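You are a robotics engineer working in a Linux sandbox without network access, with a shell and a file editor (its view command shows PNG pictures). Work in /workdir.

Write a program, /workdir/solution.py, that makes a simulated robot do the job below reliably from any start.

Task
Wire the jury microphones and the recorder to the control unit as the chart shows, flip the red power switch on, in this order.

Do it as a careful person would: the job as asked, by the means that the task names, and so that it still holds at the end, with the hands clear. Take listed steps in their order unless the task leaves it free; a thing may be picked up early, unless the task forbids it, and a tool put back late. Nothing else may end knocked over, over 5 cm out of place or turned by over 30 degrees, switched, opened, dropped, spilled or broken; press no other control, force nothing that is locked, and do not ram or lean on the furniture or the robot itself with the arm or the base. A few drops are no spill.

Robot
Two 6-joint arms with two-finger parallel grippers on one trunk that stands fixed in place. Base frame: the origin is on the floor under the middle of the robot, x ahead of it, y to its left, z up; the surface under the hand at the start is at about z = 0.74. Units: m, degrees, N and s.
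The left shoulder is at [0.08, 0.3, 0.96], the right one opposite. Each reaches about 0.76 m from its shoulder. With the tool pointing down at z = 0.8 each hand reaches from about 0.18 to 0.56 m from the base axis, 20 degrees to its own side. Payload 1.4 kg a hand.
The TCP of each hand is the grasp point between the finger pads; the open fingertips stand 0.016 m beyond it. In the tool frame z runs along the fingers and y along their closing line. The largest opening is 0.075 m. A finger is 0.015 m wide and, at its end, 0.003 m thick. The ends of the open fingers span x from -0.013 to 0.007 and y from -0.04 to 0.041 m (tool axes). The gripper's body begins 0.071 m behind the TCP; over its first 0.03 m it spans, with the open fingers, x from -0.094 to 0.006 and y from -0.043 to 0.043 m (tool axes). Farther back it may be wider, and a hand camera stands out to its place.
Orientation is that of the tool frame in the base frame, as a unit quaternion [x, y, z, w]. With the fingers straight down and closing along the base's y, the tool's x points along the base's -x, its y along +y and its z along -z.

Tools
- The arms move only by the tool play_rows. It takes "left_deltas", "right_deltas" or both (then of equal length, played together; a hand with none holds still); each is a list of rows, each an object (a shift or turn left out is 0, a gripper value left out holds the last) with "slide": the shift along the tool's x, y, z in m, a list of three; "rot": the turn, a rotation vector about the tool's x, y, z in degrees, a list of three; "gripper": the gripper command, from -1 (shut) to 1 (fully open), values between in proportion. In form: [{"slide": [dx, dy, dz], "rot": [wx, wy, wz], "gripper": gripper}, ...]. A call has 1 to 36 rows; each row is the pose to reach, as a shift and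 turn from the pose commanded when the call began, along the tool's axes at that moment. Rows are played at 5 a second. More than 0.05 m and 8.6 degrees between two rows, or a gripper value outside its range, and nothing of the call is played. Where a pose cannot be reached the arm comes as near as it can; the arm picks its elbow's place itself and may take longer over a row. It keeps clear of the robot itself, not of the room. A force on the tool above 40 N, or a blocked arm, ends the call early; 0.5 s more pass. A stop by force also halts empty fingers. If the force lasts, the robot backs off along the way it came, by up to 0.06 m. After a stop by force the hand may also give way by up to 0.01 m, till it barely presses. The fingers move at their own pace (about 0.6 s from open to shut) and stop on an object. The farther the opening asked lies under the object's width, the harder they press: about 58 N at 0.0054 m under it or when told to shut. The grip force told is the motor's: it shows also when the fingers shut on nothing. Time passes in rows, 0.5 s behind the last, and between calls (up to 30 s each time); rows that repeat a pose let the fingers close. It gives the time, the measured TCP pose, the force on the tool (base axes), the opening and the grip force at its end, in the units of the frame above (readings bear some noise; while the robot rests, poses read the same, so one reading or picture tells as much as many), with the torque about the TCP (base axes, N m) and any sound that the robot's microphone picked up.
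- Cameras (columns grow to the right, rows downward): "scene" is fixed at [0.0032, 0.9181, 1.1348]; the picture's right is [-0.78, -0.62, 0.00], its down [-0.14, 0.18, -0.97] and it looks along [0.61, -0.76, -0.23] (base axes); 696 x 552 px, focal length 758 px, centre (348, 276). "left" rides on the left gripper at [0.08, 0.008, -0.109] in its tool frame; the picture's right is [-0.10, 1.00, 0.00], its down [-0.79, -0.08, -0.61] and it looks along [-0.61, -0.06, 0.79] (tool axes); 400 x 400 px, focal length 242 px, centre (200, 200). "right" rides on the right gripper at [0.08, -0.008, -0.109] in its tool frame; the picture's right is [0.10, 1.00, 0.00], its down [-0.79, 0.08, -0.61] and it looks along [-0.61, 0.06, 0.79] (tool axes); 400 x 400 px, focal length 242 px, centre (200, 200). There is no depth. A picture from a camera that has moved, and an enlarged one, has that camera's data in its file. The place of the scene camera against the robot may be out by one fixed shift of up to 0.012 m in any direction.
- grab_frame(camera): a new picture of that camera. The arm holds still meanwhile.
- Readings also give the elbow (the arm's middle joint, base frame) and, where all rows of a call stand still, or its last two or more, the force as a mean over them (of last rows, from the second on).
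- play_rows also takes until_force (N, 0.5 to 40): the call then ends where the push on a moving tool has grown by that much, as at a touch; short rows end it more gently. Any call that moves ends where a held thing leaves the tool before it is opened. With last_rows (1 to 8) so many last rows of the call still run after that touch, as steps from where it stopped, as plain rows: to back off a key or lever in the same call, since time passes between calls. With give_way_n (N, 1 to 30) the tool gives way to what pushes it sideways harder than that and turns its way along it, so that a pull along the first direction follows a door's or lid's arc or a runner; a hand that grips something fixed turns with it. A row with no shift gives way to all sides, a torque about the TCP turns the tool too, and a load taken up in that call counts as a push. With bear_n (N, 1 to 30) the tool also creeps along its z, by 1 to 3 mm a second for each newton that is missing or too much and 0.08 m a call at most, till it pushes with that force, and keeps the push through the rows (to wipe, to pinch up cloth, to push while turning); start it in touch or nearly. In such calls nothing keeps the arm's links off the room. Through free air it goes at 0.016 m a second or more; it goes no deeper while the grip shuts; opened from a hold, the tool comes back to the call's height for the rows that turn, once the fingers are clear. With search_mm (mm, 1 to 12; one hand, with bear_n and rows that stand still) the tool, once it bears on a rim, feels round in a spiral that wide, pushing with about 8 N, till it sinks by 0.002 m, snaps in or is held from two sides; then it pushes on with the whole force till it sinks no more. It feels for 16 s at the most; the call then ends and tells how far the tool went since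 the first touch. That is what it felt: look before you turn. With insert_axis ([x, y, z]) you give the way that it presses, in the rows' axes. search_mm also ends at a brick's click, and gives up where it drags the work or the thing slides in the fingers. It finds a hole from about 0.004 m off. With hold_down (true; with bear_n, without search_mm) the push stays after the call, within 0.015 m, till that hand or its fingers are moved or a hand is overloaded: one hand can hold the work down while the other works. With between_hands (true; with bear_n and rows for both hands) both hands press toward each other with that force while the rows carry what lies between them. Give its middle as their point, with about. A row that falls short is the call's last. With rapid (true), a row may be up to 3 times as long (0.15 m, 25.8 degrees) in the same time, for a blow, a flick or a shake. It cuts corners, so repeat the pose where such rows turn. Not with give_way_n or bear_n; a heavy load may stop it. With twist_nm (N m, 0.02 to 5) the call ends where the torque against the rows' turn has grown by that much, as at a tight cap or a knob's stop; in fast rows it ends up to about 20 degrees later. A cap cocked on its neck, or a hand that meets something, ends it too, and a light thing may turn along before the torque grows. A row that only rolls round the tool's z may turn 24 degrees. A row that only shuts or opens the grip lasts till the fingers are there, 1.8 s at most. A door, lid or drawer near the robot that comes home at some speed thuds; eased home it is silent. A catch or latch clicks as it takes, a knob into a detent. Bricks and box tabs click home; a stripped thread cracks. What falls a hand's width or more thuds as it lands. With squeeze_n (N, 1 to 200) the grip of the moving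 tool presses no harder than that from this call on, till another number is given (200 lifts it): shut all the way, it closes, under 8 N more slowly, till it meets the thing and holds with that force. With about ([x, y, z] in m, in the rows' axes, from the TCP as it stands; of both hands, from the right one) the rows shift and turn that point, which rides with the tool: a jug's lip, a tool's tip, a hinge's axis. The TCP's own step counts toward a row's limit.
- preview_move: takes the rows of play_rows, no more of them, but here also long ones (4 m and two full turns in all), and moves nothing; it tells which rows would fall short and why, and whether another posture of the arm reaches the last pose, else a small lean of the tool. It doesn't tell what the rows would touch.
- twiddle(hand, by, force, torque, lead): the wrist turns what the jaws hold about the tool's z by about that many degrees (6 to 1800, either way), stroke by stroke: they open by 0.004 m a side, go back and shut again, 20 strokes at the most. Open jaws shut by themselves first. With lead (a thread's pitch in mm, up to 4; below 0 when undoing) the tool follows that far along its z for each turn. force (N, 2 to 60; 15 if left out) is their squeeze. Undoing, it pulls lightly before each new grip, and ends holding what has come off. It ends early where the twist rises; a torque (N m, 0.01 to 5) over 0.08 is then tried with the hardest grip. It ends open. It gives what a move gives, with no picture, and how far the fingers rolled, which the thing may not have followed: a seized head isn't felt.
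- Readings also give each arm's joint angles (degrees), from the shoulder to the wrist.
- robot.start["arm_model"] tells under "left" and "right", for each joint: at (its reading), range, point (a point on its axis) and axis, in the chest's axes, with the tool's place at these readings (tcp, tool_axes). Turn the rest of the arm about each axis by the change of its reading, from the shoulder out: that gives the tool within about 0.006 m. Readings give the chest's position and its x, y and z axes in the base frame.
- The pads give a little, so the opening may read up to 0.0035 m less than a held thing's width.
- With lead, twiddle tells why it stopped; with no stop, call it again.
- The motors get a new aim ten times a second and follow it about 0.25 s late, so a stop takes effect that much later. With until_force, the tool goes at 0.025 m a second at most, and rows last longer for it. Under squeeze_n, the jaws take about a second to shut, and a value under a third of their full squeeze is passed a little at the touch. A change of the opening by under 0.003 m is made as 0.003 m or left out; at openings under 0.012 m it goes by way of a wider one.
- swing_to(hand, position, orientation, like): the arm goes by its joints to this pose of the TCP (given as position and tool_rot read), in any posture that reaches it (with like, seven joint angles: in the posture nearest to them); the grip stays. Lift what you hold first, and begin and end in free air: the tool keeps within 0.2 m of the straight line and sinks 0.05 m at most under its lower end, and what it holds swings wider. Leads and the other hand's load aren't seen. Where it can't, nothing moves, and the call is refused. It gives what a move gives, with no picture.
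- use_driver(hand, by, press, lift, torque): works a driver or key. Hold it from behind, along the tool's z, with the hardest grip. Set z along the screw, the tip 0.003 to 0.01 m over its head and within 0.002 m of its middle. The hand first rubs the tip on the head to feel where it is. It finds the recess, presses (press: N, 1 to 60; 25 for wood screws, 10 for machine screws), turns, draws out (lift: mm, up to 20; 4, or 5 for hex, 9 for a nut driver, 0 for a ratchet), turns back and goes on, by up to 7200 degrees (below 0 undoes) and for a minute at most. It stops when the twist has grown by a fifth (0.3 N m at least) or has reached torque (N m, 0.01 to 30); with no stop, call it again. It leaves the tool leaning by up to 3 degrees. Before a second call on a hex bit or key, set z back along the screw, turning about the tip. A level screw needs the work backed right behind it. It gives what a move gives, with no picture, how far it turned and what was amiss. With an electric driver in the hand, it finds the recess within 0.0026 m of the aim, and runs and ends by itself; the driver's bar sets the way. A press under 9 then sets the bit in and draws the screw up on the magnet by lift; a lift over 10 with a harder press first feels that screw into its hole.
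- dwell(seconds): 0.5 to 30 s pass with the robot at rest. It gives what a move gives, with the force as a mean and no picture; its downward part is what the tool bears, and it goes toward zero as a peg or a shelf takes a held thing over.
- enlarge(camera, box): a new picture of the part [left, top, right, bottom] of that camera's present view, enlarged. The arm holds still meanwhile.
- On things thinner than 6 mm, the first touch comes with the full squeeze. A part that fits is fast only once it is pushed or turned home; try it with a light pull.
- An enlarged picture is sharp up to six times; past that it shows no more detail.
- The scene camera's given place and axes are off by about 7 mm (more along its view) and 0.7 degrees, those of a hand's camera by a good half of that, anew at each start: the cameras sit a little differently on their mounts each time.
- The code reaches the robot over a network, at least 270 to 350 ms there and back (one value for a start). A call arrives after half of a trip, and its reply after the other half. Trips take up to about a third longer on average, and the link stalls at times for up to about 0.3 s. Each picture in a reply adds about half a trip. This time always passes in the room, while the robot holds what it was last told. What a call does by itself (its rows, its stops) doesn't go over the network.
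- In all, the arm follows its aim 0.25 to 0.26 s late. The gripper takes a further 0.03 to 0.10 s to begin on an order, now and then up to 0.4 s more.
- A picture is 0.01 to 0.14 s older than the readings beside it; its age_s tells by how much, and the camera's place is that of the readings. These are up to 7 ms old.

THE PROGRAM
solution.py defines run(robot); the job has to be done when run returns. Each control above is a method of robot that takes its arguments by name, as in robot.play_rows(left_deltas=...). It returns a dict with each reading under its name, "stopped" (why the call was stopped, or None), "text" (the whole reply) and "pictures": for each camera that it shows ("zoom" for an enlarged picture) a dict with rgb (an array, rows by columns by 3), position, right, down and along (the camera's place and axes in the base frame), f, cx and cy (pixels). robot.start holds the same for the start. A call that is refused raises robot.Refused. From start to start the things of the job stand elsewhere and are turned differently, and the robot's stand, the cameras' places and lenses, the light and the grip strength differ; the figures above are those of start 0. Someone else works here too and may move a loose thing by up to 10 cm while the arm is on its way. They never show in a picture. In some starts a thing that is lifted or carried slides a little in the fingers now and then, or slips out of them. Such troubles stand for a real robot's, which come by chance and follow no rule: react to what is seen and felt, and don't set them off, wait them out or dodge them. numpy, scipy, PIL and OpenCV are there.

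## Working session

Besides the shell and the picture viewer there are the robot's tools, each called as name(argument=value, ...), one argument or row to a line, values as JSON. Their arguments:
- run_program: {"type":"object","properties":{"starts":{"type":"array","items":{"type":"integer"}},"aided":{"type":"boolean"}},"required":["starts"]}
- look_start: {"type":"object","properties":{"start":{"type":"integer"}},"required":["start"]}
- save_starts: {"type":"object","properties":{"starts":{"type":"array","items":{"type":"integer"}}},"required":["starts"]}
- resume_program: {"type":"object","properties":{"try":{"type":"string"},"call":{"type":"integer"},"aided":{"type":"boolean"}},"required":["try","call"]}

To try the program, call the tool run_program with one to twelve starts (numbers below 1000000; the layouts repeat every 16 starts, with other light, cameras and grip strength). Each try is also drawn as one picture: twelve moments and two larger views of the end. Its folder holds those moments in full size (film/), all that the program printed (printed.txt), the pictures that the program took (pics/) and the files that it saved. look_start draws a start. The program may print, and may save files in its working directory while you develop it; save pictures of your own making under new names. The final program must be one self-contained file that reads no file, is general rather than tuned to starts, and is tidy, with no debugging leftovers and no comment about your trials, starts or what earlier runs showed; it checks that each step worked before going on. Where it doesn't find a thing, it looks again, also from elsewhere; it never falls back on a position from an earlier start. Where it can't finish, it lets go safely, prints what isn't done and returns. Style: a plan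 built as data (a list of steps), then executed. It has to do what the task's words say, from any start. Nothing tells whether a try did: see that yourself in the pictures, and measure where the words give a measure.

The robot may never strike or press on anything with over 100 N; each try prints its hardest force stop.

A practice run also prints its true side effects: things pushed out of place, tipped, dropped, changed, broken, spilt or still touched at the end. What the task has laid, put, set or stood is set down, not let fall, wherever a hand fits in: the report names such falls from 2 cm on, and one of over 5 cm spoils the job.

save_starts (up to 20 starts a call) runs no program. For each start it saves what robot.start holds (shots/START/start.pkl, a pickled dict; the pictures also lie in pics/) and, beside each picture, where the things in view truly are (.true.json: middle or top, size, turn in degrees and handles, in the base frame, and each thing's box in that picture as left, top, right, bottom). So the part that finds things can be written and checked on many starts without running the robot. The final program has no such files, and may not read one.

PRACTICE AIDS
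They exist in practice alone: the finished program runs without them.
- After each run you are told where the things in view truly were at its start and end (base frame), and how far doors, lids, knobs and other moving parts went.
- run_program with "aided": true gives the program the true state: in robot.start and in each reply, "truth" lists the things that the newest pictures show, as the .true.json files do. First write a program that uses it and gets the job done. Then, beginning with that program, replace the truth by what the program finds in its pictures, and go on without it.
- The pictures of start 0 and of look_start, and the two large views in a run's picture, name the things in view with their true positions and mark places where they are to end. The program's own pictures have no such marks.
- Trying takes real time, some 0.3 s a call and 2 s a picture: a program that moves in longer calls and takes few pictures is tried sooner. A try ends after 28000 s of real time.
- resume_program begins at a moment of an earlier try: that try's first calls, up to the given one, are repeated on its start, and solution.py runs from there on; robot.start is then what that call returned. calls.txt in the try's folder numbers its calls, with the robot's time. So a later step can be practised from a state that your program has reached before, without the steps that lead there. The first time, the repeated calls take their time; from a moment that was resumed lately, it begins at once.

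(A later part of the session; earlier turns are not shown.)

run_program(
  starts=[0,7,11],
)

```text
start 0: the program ran to its end; ended at 941 s after 528 calls; force stops 6, the hardest at 60 N; side effects: none; picture: runs/010_start0/film.png
truly, at the start (base frame, m): blue lead middle [0.485, 0.389, 0.743]; blue plug middle [0.444, 0.28, 0.747], turned 158.0 degrees; blue plug middle [0.494, 0.26, 0.747], turned 158.0 degrees; blue lead middle [0.488, -0.098, 0.743]; blue plug middle [0.418, 0.005, 0.747], turned 22.0 degrees; blue plug middle [0.468, 0.025, 0.747], turned 22.0 degrees; blue lead middle [0.412, -0.253, 0.743]; blue plug middle [0.362, -0.138, 0.747], turned 11.0 degrees; blue plug middle [0.415, -0.128, 0.747], turned 11.0 degrees; red lead middle [0.395, 0.327, 0.743]; red plug middle [0.372, 0.198, 0.747], turned 177.0 degrees; red plug middle [0.426, 0.195, 0.747], turned 177.0 degrees; red power switch middle [0.571, 0.22, 0.807], slid to 0.0 (shut 0.0, open 0.014); right jury microphone middle [0.657, -0.305, 0.863], turned -90.0 degrees; recorder middle [0.581, 0.403, 0.769], turned -85.0 degrees; control unit middle [0.596, 0.214, 0.769], turned -87.0 degrees
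truly, at the end (base frame, m): blue lead middle [0.369, 0.168, 0.752]; blue plug middle [0.435, 0.116, 0.765], turned -105.0 degrees; blue plug middle [0.527, 0.161, 0.766], turned -88.0 degrees; blue lead middle [0.453, -0.064, 0.765]; blue plug middle [0.418, 0.052, 0.765], turned -100.0 degrees; blue plug middle [0.528, -0.117, 0.765], turned -91.0 degrees; blue lead middle [0.412, -0.254, 0.743]; blue plug middle [0.362, -0.138, 0.747], turned 11.0 degrees; blue plug middle [0.414, -0.131, 0.747], turned 12.0 degrees; red lead middle [0.311, 0.261, 0.742]; red plug middle [0.369, 0.137, 0.747], turned -149.0 degrees; red plug middle [0.416, 0.182, 0.747], turned -148.0 degrees; red power switch middle [0.573, 0.22, 0.807], slid to 0.0 (shut 0.0, open 0.014); recorder middle [0.581, 0.403, 0.769], turned -85.0 degrees; right jury microphone middle [0.657, -0.305, 0.863], turned -90.0 degrees; control unit middle [0.599, 0.215, 0.769], turned -86.0 degrees
truly, parts that move: red power switch slides from 0 (shut) to 14 (open) mm: 0 at the start, 0 to 0 on the way, 0 at the end
microphone 1 OUT to microphone 2 IN: the plug doesn't go in; trying again
microphone 1 OUT to microphone 2 IN: the socket isn't where it was; trying again
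microphone 1 OUT to microphone 2 IN: the left arm was stopped on its way; trying again
microphone 1 OUT to microphone 2 IN: the plug isn't square in the fingers; trying again
microphone 1 OUT to microphone 2 IN: the plug isn't square in the fingers; trying again
microphone 1 OUT to microphone 2 IN: the socket isn't where it was; trying again
microphone 1 OUT to microphone 2 IN: the plug has moved; trying again
microphone 1 OUT to microphone 2 IN: the plug has moved; trying again
microphone 1 OUT to microphone 2 IN: the socket isn't where it was; trying again
microphone 1 OUT to microphone 2 IN: the left arm was stopped on its way; trying again
microphone 1 OUT to microphone 2 IN: the plug isn't square in the fingers; trying again
microphone 1 OUT to microphone 2 IN: the socket isn't where it was; trying again
Could not join microphone 1 OUT to microphone 2 IN: too many tries
Not done: join microphone 1 OUT to microphone 2 IN; join microphone 2 OUT to microphone 3 IN; join recorder IN to control REC

start 7: the program ran to its end; ended at 805 s after 462 calls; force stops 11, the hardest at 57 N; side effects: none; picture: runs/010_start7/film.png
truly, at the start (base frame, m): blue lead middle [0.395, 0.129, 0.743]; blue plug middle [0.393, 0.0, 0.747], turned -157.0 degrees; blue plug middle [0.442, 0.02, 0.747], turned -157.0 degrees; blue lead middle [0.45, -0.203, 0.743]; blue plug middle [0.383, -0.098, 0.747], turned 20.0 degrees; blue plug middle [0.433, -0.079, 0.747], turned 20.0 degrees; blue lead middle [0.308, -0.334, 0.743]; blue plug middle [0.296, -0.209, 0.747], turned -7.0 degrees; blue plug middle [0.349, -0.215, 0.747], turned -7.0 degrees; red lead middle [0.329, 0.217, 0.743]; red plug middle [0.31, 0.084, 0.747], turned -177.0 degrees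; red plug middle [0.364, 0.088, 0.747], turned -177.0 degrees; red power switch middle [0.53, 0.117, 0.807], slid to 0.0 (shut 0.0, open 0.014); recorder middle [0.537, 0.287, 0.769], turned -99.0 degrees; middle jury microphone middle [0.601, -0.257, 0.863], turned -91.0 degrees; right jury microphone middle [0.607, -0.42, 0.863], turned -90.0 degrees
truly, at the end (base frame, m): blue lead middle [0.32, 0.151, 0.746]; blue plug middle [0.374, 0.021, 0.747], turned -133.0 degrees; blue plug middle [0.371, 0.11, 0.763], turned -94.0 degrees; blue lead middle [0.45, -0.203, 0.743]; blue plug middle [0.383, -0.098, 0.747], turned 20.0 degrees; blue plug middle [0.433, -0.079, 0.747], turned 20.0 degrees; blue lead middle [0.308, -0.334, 0.743]; blue plug middle [0.296, -0.209, 0.747], turned -7.0 degrees; blue plug middle [0.349, -0.215, 0.747], turned -7.0 degrees; red lead middle [0.319, 0.218, 0.743]; red plug middle [0.295, 0.088, 0.747], turned -175.0 degrees; red plug middle [0.348, 0.087, 0.747], turned -180.0 degrees; red power switch middle [0.442, 0.155, 0.807], slid to 0.0 (shut 0.0, open 0.014); recorder middle [0.537, 0.287, 0.769], turned -99.0 degrees; right jury microphone middle [0.607, -0.42, 0.863], turned -90.0 degrees; control unit middle [0.465, 0.143, 0.769], turned -104.0 degrees
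truly, parts that move: red power switch slides from 0 (shut) to 14 (open) mm: 0 at the start, 0 to 0 on the way, 0 at the end
control MICS to microphone 1 IN: the plug doesn't go in; trying again
control MICS to microphone 1 IN: the plug isn't square in the fingers; trying again
control MICS to microphone 1 IN: the socket isn't where it was; trying again
control MICS to microphone 1 IN: the socket isn't where it was; trying again
control MICS to microphone 1 IN: the socket isn't where it was; trying again
control MICS to microphone 1 IN: the socket isn't where it was; trying again
control MICS to microphone 1 IN: the socket isn't where it was; trying again
control MICS to microphone 1 IN: the socket isn't where it was; trying again
control MICS to microphone 1 IN: the socket isn't where it was; trying again
control MICS to microphone 1 IN: the socket isn't where it was; trying again
control MICS to microphone 1 IN: the socket isn't where it was; trying again
control MICS to microphone 1 IN: the socket isn't where it was; trying again
Could not join control MICS to microphone 1 IN: too many tries
Not done: join control MICS to microphone 1 IN; join microphone 1 OUT to microphone 2 IN; join microphone 2 OUT to microphone 3 IN; join recorder IN to control REC

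start 11: the program ran to its end; ended at 524 s after 243 calls; force stops 0; side effects: none; picture: runs/010_start11/film.png
truly, at the start (base frame, m): blue lead middle [0.499, 0.319, 0.743]; blue plug middle [0.446, 0.218, 0.747], turned 149.0 degrees; blue plug middle [0.492, 0.19, 0.747], turned 149.0 degrees; blue lead middle [0.468, -0.121, 0.743]; blue plug middle [0.371, -0.042, 0.747], turned 38.0 degrees; blue plug middle [0.414, -0.009, 0.747], turned 38.0 degrees; blue lead middle [0.355, -0.279, 0.743]; blue plug middle [0.364, -0.155, 0.747], turned -16.0 degrees; blue plug middle [0.416, -0.17, 0.747], turned -16.0 degrees; red lead middle [0.398, 0.229, 0.743]; red plug middle [0.391, 0.103, 0.747], turned 178.0 degrees; red plug middle [0.444, 0.101, 0.747], turned 178.0 degrees; red power switch middle [0.58, 0.167, 0.807], slid to 0.0 (shut 0.0, open 0.014); recorder middle [0.595, 0.344, 0.769], turned -93.0 degrees; right jury microphone middle [0.652, -0.336, 0.863], turned -89.0 degrees; middle jury microphone middle [0.645, -0.188, 0.863], turned -88.0 degrees
truly, at the end (base frame, m): blue lead middle [0.367, -0.064, 0.765]; blue plug middle [0.458, 0.02, 0.749], turned -51.0 degrees; blue plug middle [0.434, 0.01, 0.783], turned -77.0 degrees; blue lead middle [0.464, -0.119, 0.743]; blue plug middle [0.371, -0.042, 0.747], turned 39.0 degrees; blue plug middle [0.394, -0.014, 0.747], turned 43.0 degrees; blue lead middle [0.355, -0.279, 0.743]; blue plug middle [0.364, -0.154, 0.747], turned -16.0 degrees; blue plug middle [0.416, -0.17, 0.747], turned -16.0 degrees; red lead middle [0.333, 0.174, 0.743]; red plug middle [0.409, 0.078, 0.747], turned -143.0 degrees; red plug middle [0.443, 0.093, 0.747], turned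 -145.0 degrees; red power switch middle [0.473, 0.079, 0.817], slid to 0.0 (shut 0.0, open 0.014); recorder middle [0.595, 0.344, 0.769], turned -93.0 degrees; right jury microphone middle [0.652, -0.336, 0.863], turned -89.0 degrees; control unit middle [0.493, 0.078, 0.776], turned -75.0 degrees
truly, parts that move: red power switch slides from 0 (shut) to 14 (open) mm: 0 at the start, 0 to 0 on the way, 0 at the end
control MICS to microphone 1 IN: the socket isn't where it was; trying again
control MICS to microphone 1 IN: the plug isn't where it was; trying again
control MICS to microphone 1 IN: the fingers closed to 0.0 mm; trying again
control MICS to microphone 1 IN: the right arm was stopped on its way; trying again
control MICS to microphone 1 IN: the plug isn't where it was; trying again
control MICS to microphone 1 IN: the plug isn't where it was; trying again
control MICS to microphone 1 IN: the plug isn't where it was; trying again
control MICS to microphone 1 IN: the plug isn't where it was; trying again
control MICS to microphone 1 IN: the plug isn't where it was; trying again
control MICS to microphone 1 IN: the plug isn't where it was; trying again
control MICS to microphone 1 IN: the plug isn't where it was; trying again
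control MICS to microphone 1 IN: the plug isn't where it was; trying again
control MICS to microphone 1 IN: the plug isn't where it was; trying again
Could not join control MICS to microphone 1 IN: too many tries
Not done: join control MICS to microphone 1 IN; join microphone 1 OUT to microphone 2 IN; join microphone 2 OUT to microphone 3 IN; join recorder IN to control REC
```

```bash
cd /workdir; sed -n 1,125p runs/010_start0/trace.txt | cut -c1-190
```

```text
[5 6s]    observe ['clMICS', 'clREC', 'rrIN'] surprise 3 
[11 16s]    observe ['m1IN', 'm1OUT', 'm2IN', 'm2OUT', 'm3IN', 'm3OUT'] surprise 3 
[14 20s]    observe ['m2IN', 'm2OUT', 'm3IN', 'm3OUT'] surprise 1 
[17 24s]    observe ['m1IN', 'm1OUT', 'm2IN', 'm2OUT', 'm3IN', 'm3OUT'] surprise 1 
[20 28s]    observe ['clMICS', 'clREC', 'm1IN', 'm1OUT', 'm2IN', 'm2OUT'] surprise 5 
[24 36s]    observe ['clMICS', 'clREC', 'rrIN'] surprise 4 
[27 40s]    observe ['clMICS', 'clREC', 'm1IN', 'm1OUT', 'rrIN'] surprise 5 
[30 44s]    observe ['clMICS', 'm1IN', 'm1OUT', 'm2IN', 'm2OUT'] surprise 10 
[37 56s] pairs [['361,-137/103 1.00', '414,-126/103 1.00'], ['415,8/113 1.00', '465,28/113 1.00'], ['488,266/-115 0.86', '437,285/-113 0.80']]
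[37 56s] plug_in [('control', 'MICS')]
[37 56s]    grasp left [ 486.  272.  762.   30. -105.   12.] gap 34 plug yaw -115
[40 70s]    measure_plug 1.00 [480.7 249.9 746.4] [  -1.3    0.8 -111.5] d [-0.5  1.6 -1. ] [1.  4.8 3.6] gap 49.9
[40 70s]    grasp left [483. 269. 763.  30. -92.  12.] gap 36 plug yaw -112
[42 74s]    measure_plug 1.00 [481.6 249.2 746.8] [  -0.8    0.1 -111.3] d [0.3 1.  0.4] [ 0.4 -0.6  0.2] gap 36.0
[46 80s]    measure_held 0.91 [489.  247.8 748.5] [ 13.1  -0.6 -91.7] d [0.1 0.  1. ] [ 0.8 -0.5 -0.1] gap 16.2
[46 80s] carry [('control', 'MICS')]
[48 85s]    measure_held 0.94 [482.3 192.8 786.6] [-0.7  0.2  3.7] d [-0.9  0.1  0.4] [-0.4  0.3  0.4] gap 16.2
[49 85s]    observe ['clMICS', 'clREC'] surprise 2 {'cl': [531.3, 214.1, 3.8, -0.5, -0.1]}
[49 85s] insert [('control', 'MICS')]
[50 88s] push []
[51 89s]       f 0.0 [-24.3  -0.8   0.6] [ 0.1 -0.1  0.1] [-3.5  2.  -0.2]
[52 91s]       f 0.0 [-19.8   0.3   0.5] [-0.  -0.2  0.4] [-4.1  1.8  0.9]
[53 92s]       f 0.0 [-15.6   1.8   0.1] [0.  0.2 0.6] [-3.4  1.7  0.4]
[54 93s]       f 0.0 [-9.7  0.6  0.4] [ 0.2 -0.2  0.5] [-2.9  1.4  2.5]
[55 94s]       f 0.0 [-7.6  0.8  0.2] [0.4 0.5 0.2] [-6.1  1.8  5.7]
[56 96s]       f 0.5 [-5.9  1.   0.6] [0.4 0.7 0.2] [-4.7  0.7  7.1]
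[57 97s]       f 1.1 [-5.1  1.3  0.5] [ 0.4  1.  -0. ] [-7.9  1.1  6.8]
[58 98s]       f 1.8 [-4.3  1.7  0.7] [ 0.5  0.9 -0.4] [-9.5  0.2  5.4]
[59 100s]       f 4.2 [-2.1  1.7  1.6] [ 0.6  1.  -0.6] [-4.8 -1.1  6.1]
[60 101s]       f 4.6 [-1.7  2.2  1.8] [ 0.4  1.2 -0.9] [-12.7   0.8   3.7]
[61 103s]       f 7.0 [-0.8  2.3  2.3] [ 0.4  1.2 -1. ] [-15.    0.3   2.7]
[62 104s]       f 9.3 [0.9 2.5 2.6] [ 0.3  0.8 -1.5] [-13.7   0.4   1.7]
[63 106s]    !! ['heard: snap']
[63 106s]       f 11.4 [6.8 1.2 3.5] [ 0.  -0.2 -1. ] [-17.4  -1.3  -1.1]
[64 108s]       f 11.4 [2.8 0.1 1.4] [-0.1  1.1 -0.6] [-7.4  1.7  1.3]
[69 115s]    observe ['clREC', 'm1IN', 'm1OUT', 'rrIN'] surprise 1 
[76 126s] pairs [['361,-137/102 1.00', '414,-126/103 1.00'], ['415,8/113 1.00', '466,29/113 1.00'], ['447,148/-59 0.97', '523,161/5 1.00']]
[76 126s] plug_in [('microphone 1', 'IN')]
[76 126s]    grasp left [445. 152. 759.  30. -59.   0.] gap 31 plug yaw -59
[79 139s]    measure_plug 1.00 [453.1 134.6 746.5] [ -0.5   6.5 -62.4] d [-1.1 -0.5  3.5] [-2.8  0.3 -3.4] gap 49.9
[79 139s]    grasp left [444. 153. 760.  30. -62.   0.] gap 31 plug yaw -62
[81 142s]    measure_plug 0.95 [454.5 132.2 747.1] [ -0.5  -1.2 -62.4] d [2.6 0.1 0.9] [-0.  -7.6  0. ] gap 31.0
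[85 148s]    measure_held 0.77 [453.2 131.8 747.8] [ -0.1  -1.2 -62.4] d [-0.3  0.1  0.1] [-0.3 -1.2  0.2] gap 16.2
[85 148s] carry [('microphone 1', 'IN')]
[87 152s]    measure_held 0.94 [473.8   2.3 788.9] [-0.4 -0.4  3.1] d [-0.3  0.   0.2] [0.  0.  0.2] gap 16.2
[88 152s]    observe ['m1IN'] surprise 3 {'m1': [528.5, 15.2, 4.2, -0.2, 0.0]}
[88 152s] insert [('microphone 1', 'IN')]
[89 156s] push []
[90 157s]       f 0.0 [-25.3  -0.4   0.1] [-0.1 -0.1  0. ] [-0.5  0.7  1.3]
[91 158s]       f 0.0 [-21.6  -0.4   0. ] [-0.1 -0.3  0.2] [-4.6  2.4  0.5]
[92 159s]       f 0.0 [-17.3  -0.5   0.1] [-0.2 -0.1 -0. ] [-4.5  3.8  0.3]
[93 161s]       f 0.0 [-13.    0.2   0.6] [-0.1  0.  -0.1] [-4.6  2.7  1.4]
[94 162s]       f 0.0 [-10.2   0.8  -0.4] [ 0.1  0.3 -0.1] [-5.3  2.3  1.6]
[95 163s]       f 0.3 [-9.6  1.1 -0.3] [ 0.4  0.9 -0.3] [-6.8  2.5  1.9]
[96 164s]       f 1.1 [-9.4  1.1 -0.4] [ 0.4  1.  -0.3] [-7.3  2.7  3. ]
[97 166s]       f 2.1 [-9.1  0.9  0.4] [ 0.4  0.8 -0.3] [-6.9  2.5  2.5]
[98 167s]       f 3.0 [-5.9  1.5  1.6] [ 0.6  0.  -0.3] [-9.6  4.6  1.8]
[99 168s]       f 3.2 [-3.5  2.1  1.4] [ 0.7  0.1 -0.3] [-9.4  2.7  2.5]
[100 170s]       f 3.6 [-2.6  2.5  1.8] [ 0.3  0.7 -0.7] [-3.3 -2.7  3.5]
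[101 171s]       f 5.9 [-1.1  3.   2.4] [ 0.3  0.3 -1.1] [-4.7 -4.2  2.7]
[102 173s]       f 8.0 [7.  8.6 3.8] [ 0.9 -0.4 -1.2] [-4.9  2.5 -1.8]
[103 174s]       f 7.0 [11.9 11.   3.4] [ 0.5 -0.1 -1.8] [-7.5  2.  -3.6]
[104 175s]       f 6.8 [15.  12.4  2.8] [ 0.3  0.4 -2.2] [-14.3   4.8  -1.8]
[105 176s]       f 7.0 [15.2 13.   2.4] [ 0.3  1.  -2.4] [-14.2   2.6   0.2]
[106 178s]       f 9.5 [16.6 13.3  3. ] [ 0.4  0.8 -2.8] [-7.5 -3.2  2.7]
[107 180s]       f 11.6 [17.7 13.5  3.3] [ 0.4  1.  -2.9] [-9.3 -3.1  4.3]
[108 181s]       f 13.9 [18.7 14.2  4. ] [ 0.3  0.9 -3.1] [-15.3  -3.4   3.5]
[109 182s]       f 16.1 [20.4 14.   4.4] [ 0.   0.7 -3.6] [-13.6  -4.8   3.6]
[110 184s]       f 18.2 [21.1 13.5  5.2] [ 0.1  0.9 -3.7] [-26.5   3.    1.2]
[111 185s]       f 20.5 [22.  13.4  6.1] [ 0.1  0.8 -3.8] [-31.5   5.    0. ]
[112 187s]    !! ['stopped in row 3 (left hand): the arm was blocked (hand on something outside); the commanded pose is now the measured one']
[112 187s]       f 22.8 [15.7 10.2  5. ] [-0.4  2.2 -4.9] [-0.9 -4.5  2.1]
[113 188s]       f 22.8 [16.1 11.8  4.9] [-0.3  2.9 -4.9] [-13.2   1.    4. ]
[114 188s]    measure_held 0.91 [540.7  59.7 770.6] [-0.1  4.2 -0.7] d [-0.6 -0.  -0.3] [ 0.1  1.3 -0.1] gap 15.9
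[115 191s] push []
[116 192s]       f 0.0 [-6.7  1.5  2.3] [-0.1  0.8  1.8] [-1.3  3.1 -3.9]
[117 194s]       f 3.3 [-6.   2.   2.3] [0.4 0.2 0.6] [ 2.  -1.8  1.7]
[118 195s]       f 4.2 [-4.6  3.3  2.5] [0.6 0.1 0.5] [-4.2  1.3  0.7]
[119 196s]       f 4.8 [-3.7  4.8  3.2] [ 0.5 -0.   0.6] [-1.5 -1.1 -2.1]
[120 198s]       f 7.1 [-1.7  6.8  4. ] [0.5 0.  0.2] [-1.5 -0.8 -3.9]
[121 199s]       f 7.6 [-0.   8.3  4.3] [ 0.6  0.  -0.3] [-2.2 -1.1 -3.7]
[122 201s]       f 9.6 [ 2.8 11.4  4.8] [ 0.7 -0.4 -0.8] [-0.8 -2.6 -4.1]
[123 202s]       f 9.9 [ 7.3 15.9  5.9] [ 1.2 -0.7 -1.3] [ 0.9 -2.  -6. ]
[124 203s]       f 9.8 [ 9.9 18.6  6.3] [ 1.  -0.3 -2.2] [-6.1  1.4 -5.6]
[125 204s]       f 10.2 [12.6 20.5  7.2] [ 0.9 -0.4 -3.1] [-1.1 -2.1 -7.4]
[126 206s]       f 10.5 [15.8 23.3  8.9] [ 0.8 -0.7 -4. ] [-1.6 -2.7 -6.6]
[127 207s]       f 10.8 [16.7 23.9  8.7] [ 0.2 -0.2 -4.5] [-8.3 -0.1 -8.1]
[128 209s]       f 13.1 [17.7 24.4  9.3] [ 0.1 -0.4 -5.1] [-10.3   0.5  -6.8]
[129 210s]       f 15.3 [19.4 24.6 10.4] [ 0.3 -0.6 -5.9] [-10.1  -1.5  -6.4]
[130 212s]    !! ['heard: snap']
[130 212s]       f 17.4 [22.5 23.9 12.9] [-0.  -0.8 -6.8] [-15.9   1.4  -5.9]
[131 214s]       f 17.4 [10.  24.7  8.6] [-0.   1.3 -7.8] [ 6.7 -2.7 -5.8]
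[136 222s]    observe ['m1OUT', 'm2IN', 'm2OUT'] surprise 5 
[143 233s] pairs [['361,-138/103 1.00', '414,-127/103 1.00'], ['415,7/113 1.00', '466,28/113 1.00']]
[143 233s] plug_in [('microphone 2', 'IN')]
[143 233s]    grasp right [467.  23. 759.  30. 103.   0.] gap 34 plug yaw 113
[145 243s]    measure_plug 1.00 [460.1  44.4 747.9] [ -1.6  -3.5 112. ] d [-1.3  0.4  2.9] [-4.8 -3.4 -0.6] gap 49.9
[145 243s]    grasp right [467.  25. 759.  30. 102.   0.] gap 34 plug yaw 112
[147 245s]    measure_plug 1.00 [459.4  43.1 749.2] [  0.4  -1.9 112.5] d [-0.9  1.1  1.5] [2.  1.6 0.5] gap 33.9
[151 251s]    measure_held 0.96 [462.3  43.2 749.3] [  0.   -2.5 102. ] d [-0.7  0.   2.3] [-0.2 -2.6 -0. ] gap 16.2
[151 251s] carry [('microphone 2', 'IN')]
[153 256s]    measure_held 0.96 [ 482.2 -140.5  789.3] [ 0.  -0.6 -1.2] d [-0.4 -0.   0.2] [-0.2  0.   0.2] gap 16.2
[154 256s]    observe ['m2OUT'] surprise 1 {'m2': [531.8, -139.4, -1.8, 1.2, -0.0]}
[156 260s]    measure_held 0.93 [485.3 -72.1 789.1] [-0.2 -0.5 -1.6] d [-0.1  0.   0.1] [-0.   0.1  0. ] gap 16.2
[157 260s]    observe ['m2IN', 'm2OUT'] surprise 1 {'m2': [531.6, -139.2, -1.9, 1.2, 0.1]}
[157 260s] insert [('microphone 2', 'IN')]
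[158 264s] push []
[159 265s]       f 0.0 [-26.5  -0.8  -0.4] [ 0.2  0.4 -0.1] [-3.5 -1.5  0.8]
[160 266s]       f 0.0 [-21.2   0.6   0.1] [ 0.4 -0.1  0.2] [-2.5 -0.2  0.7]
[161 268s]       f 0.0 [-16.3   1.3  -0.1] [ 0.3 -0.2  0.1] [-4.2 -0.6  1. ]
[162 269s]       f 0.0 [-11.8   1.2  -0. ] [ 0.3 -0.3 -0.1] [-4.  -2.   0.8]
[163 270s]       f 0.0 [-9.5 -0.5  0.4] [-0.   0.2 -0.1] [-5.2 -1.2  1.7]
[164 271s]       f 0.4 [-8.1 -0.8  0.2] [-0.1  0.1 -0. ] [-3.9 -0.8  5. ]
[165 273s]       f 1.1 [-6.9 -1.1  0.2] [-0.1  0.5  0.2] [-8.  -1.8  4.8]
[166 274s]       f 1.8 [-4.8 -1.   0.4] [-0.1  0.4  0.1] [-7.7 -1.9  3.4]
[167 275s]       f 2.2 [-3.6 -1.5  0.6] [-0.2  0.5  0.4] [-3.7  1.7  5.3]
[168 277s]       f 4.4 [-1.4 -1.6  0.9] [-0.1  0.5  0.6] [-12.7  -1.5   3.1]
[169 278s]       f 4.9 [-0.8 -1.3  1.1] [-0.3  0.7  0.5] [-13.8  -2.5   3.7]
[170 280s]       f 7.2 [5.2 1.2 2.1] [ 0.5 -0.5  0.5] [-12.7   0.7   1.6]
[171 281s]       f 6.7 [6.5 1.9 2. ] [0.2 0.3 0.4] [-14.8   0.2   1.4]
[172 282s]       f 8.9 [10.2  1.8  2.2] [ 0.1 -0.1  0.1] [-9.1  1.5  3.1]
[173 284s]       f 9.0 [10.5  1.7  1.8] [0.  0.7 0.1] [-18.   -2.3   3.1]
[174 285s]       f 11.4 [11.8  1.2  2.2] [ 0.1  0.5 -0.1] [-19.4  -1.1   6.2]
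[175 287s]       f 13.6 [13.5  1.2  2.6] [ 0.1  0.5 -0.1] [-23.9  -1.6   4.1]
[176 288s]       f 15.7 [14.2  1.1  3.2] [-0.   0.6 -0.3] [-26.5  -3.    2.2]
```

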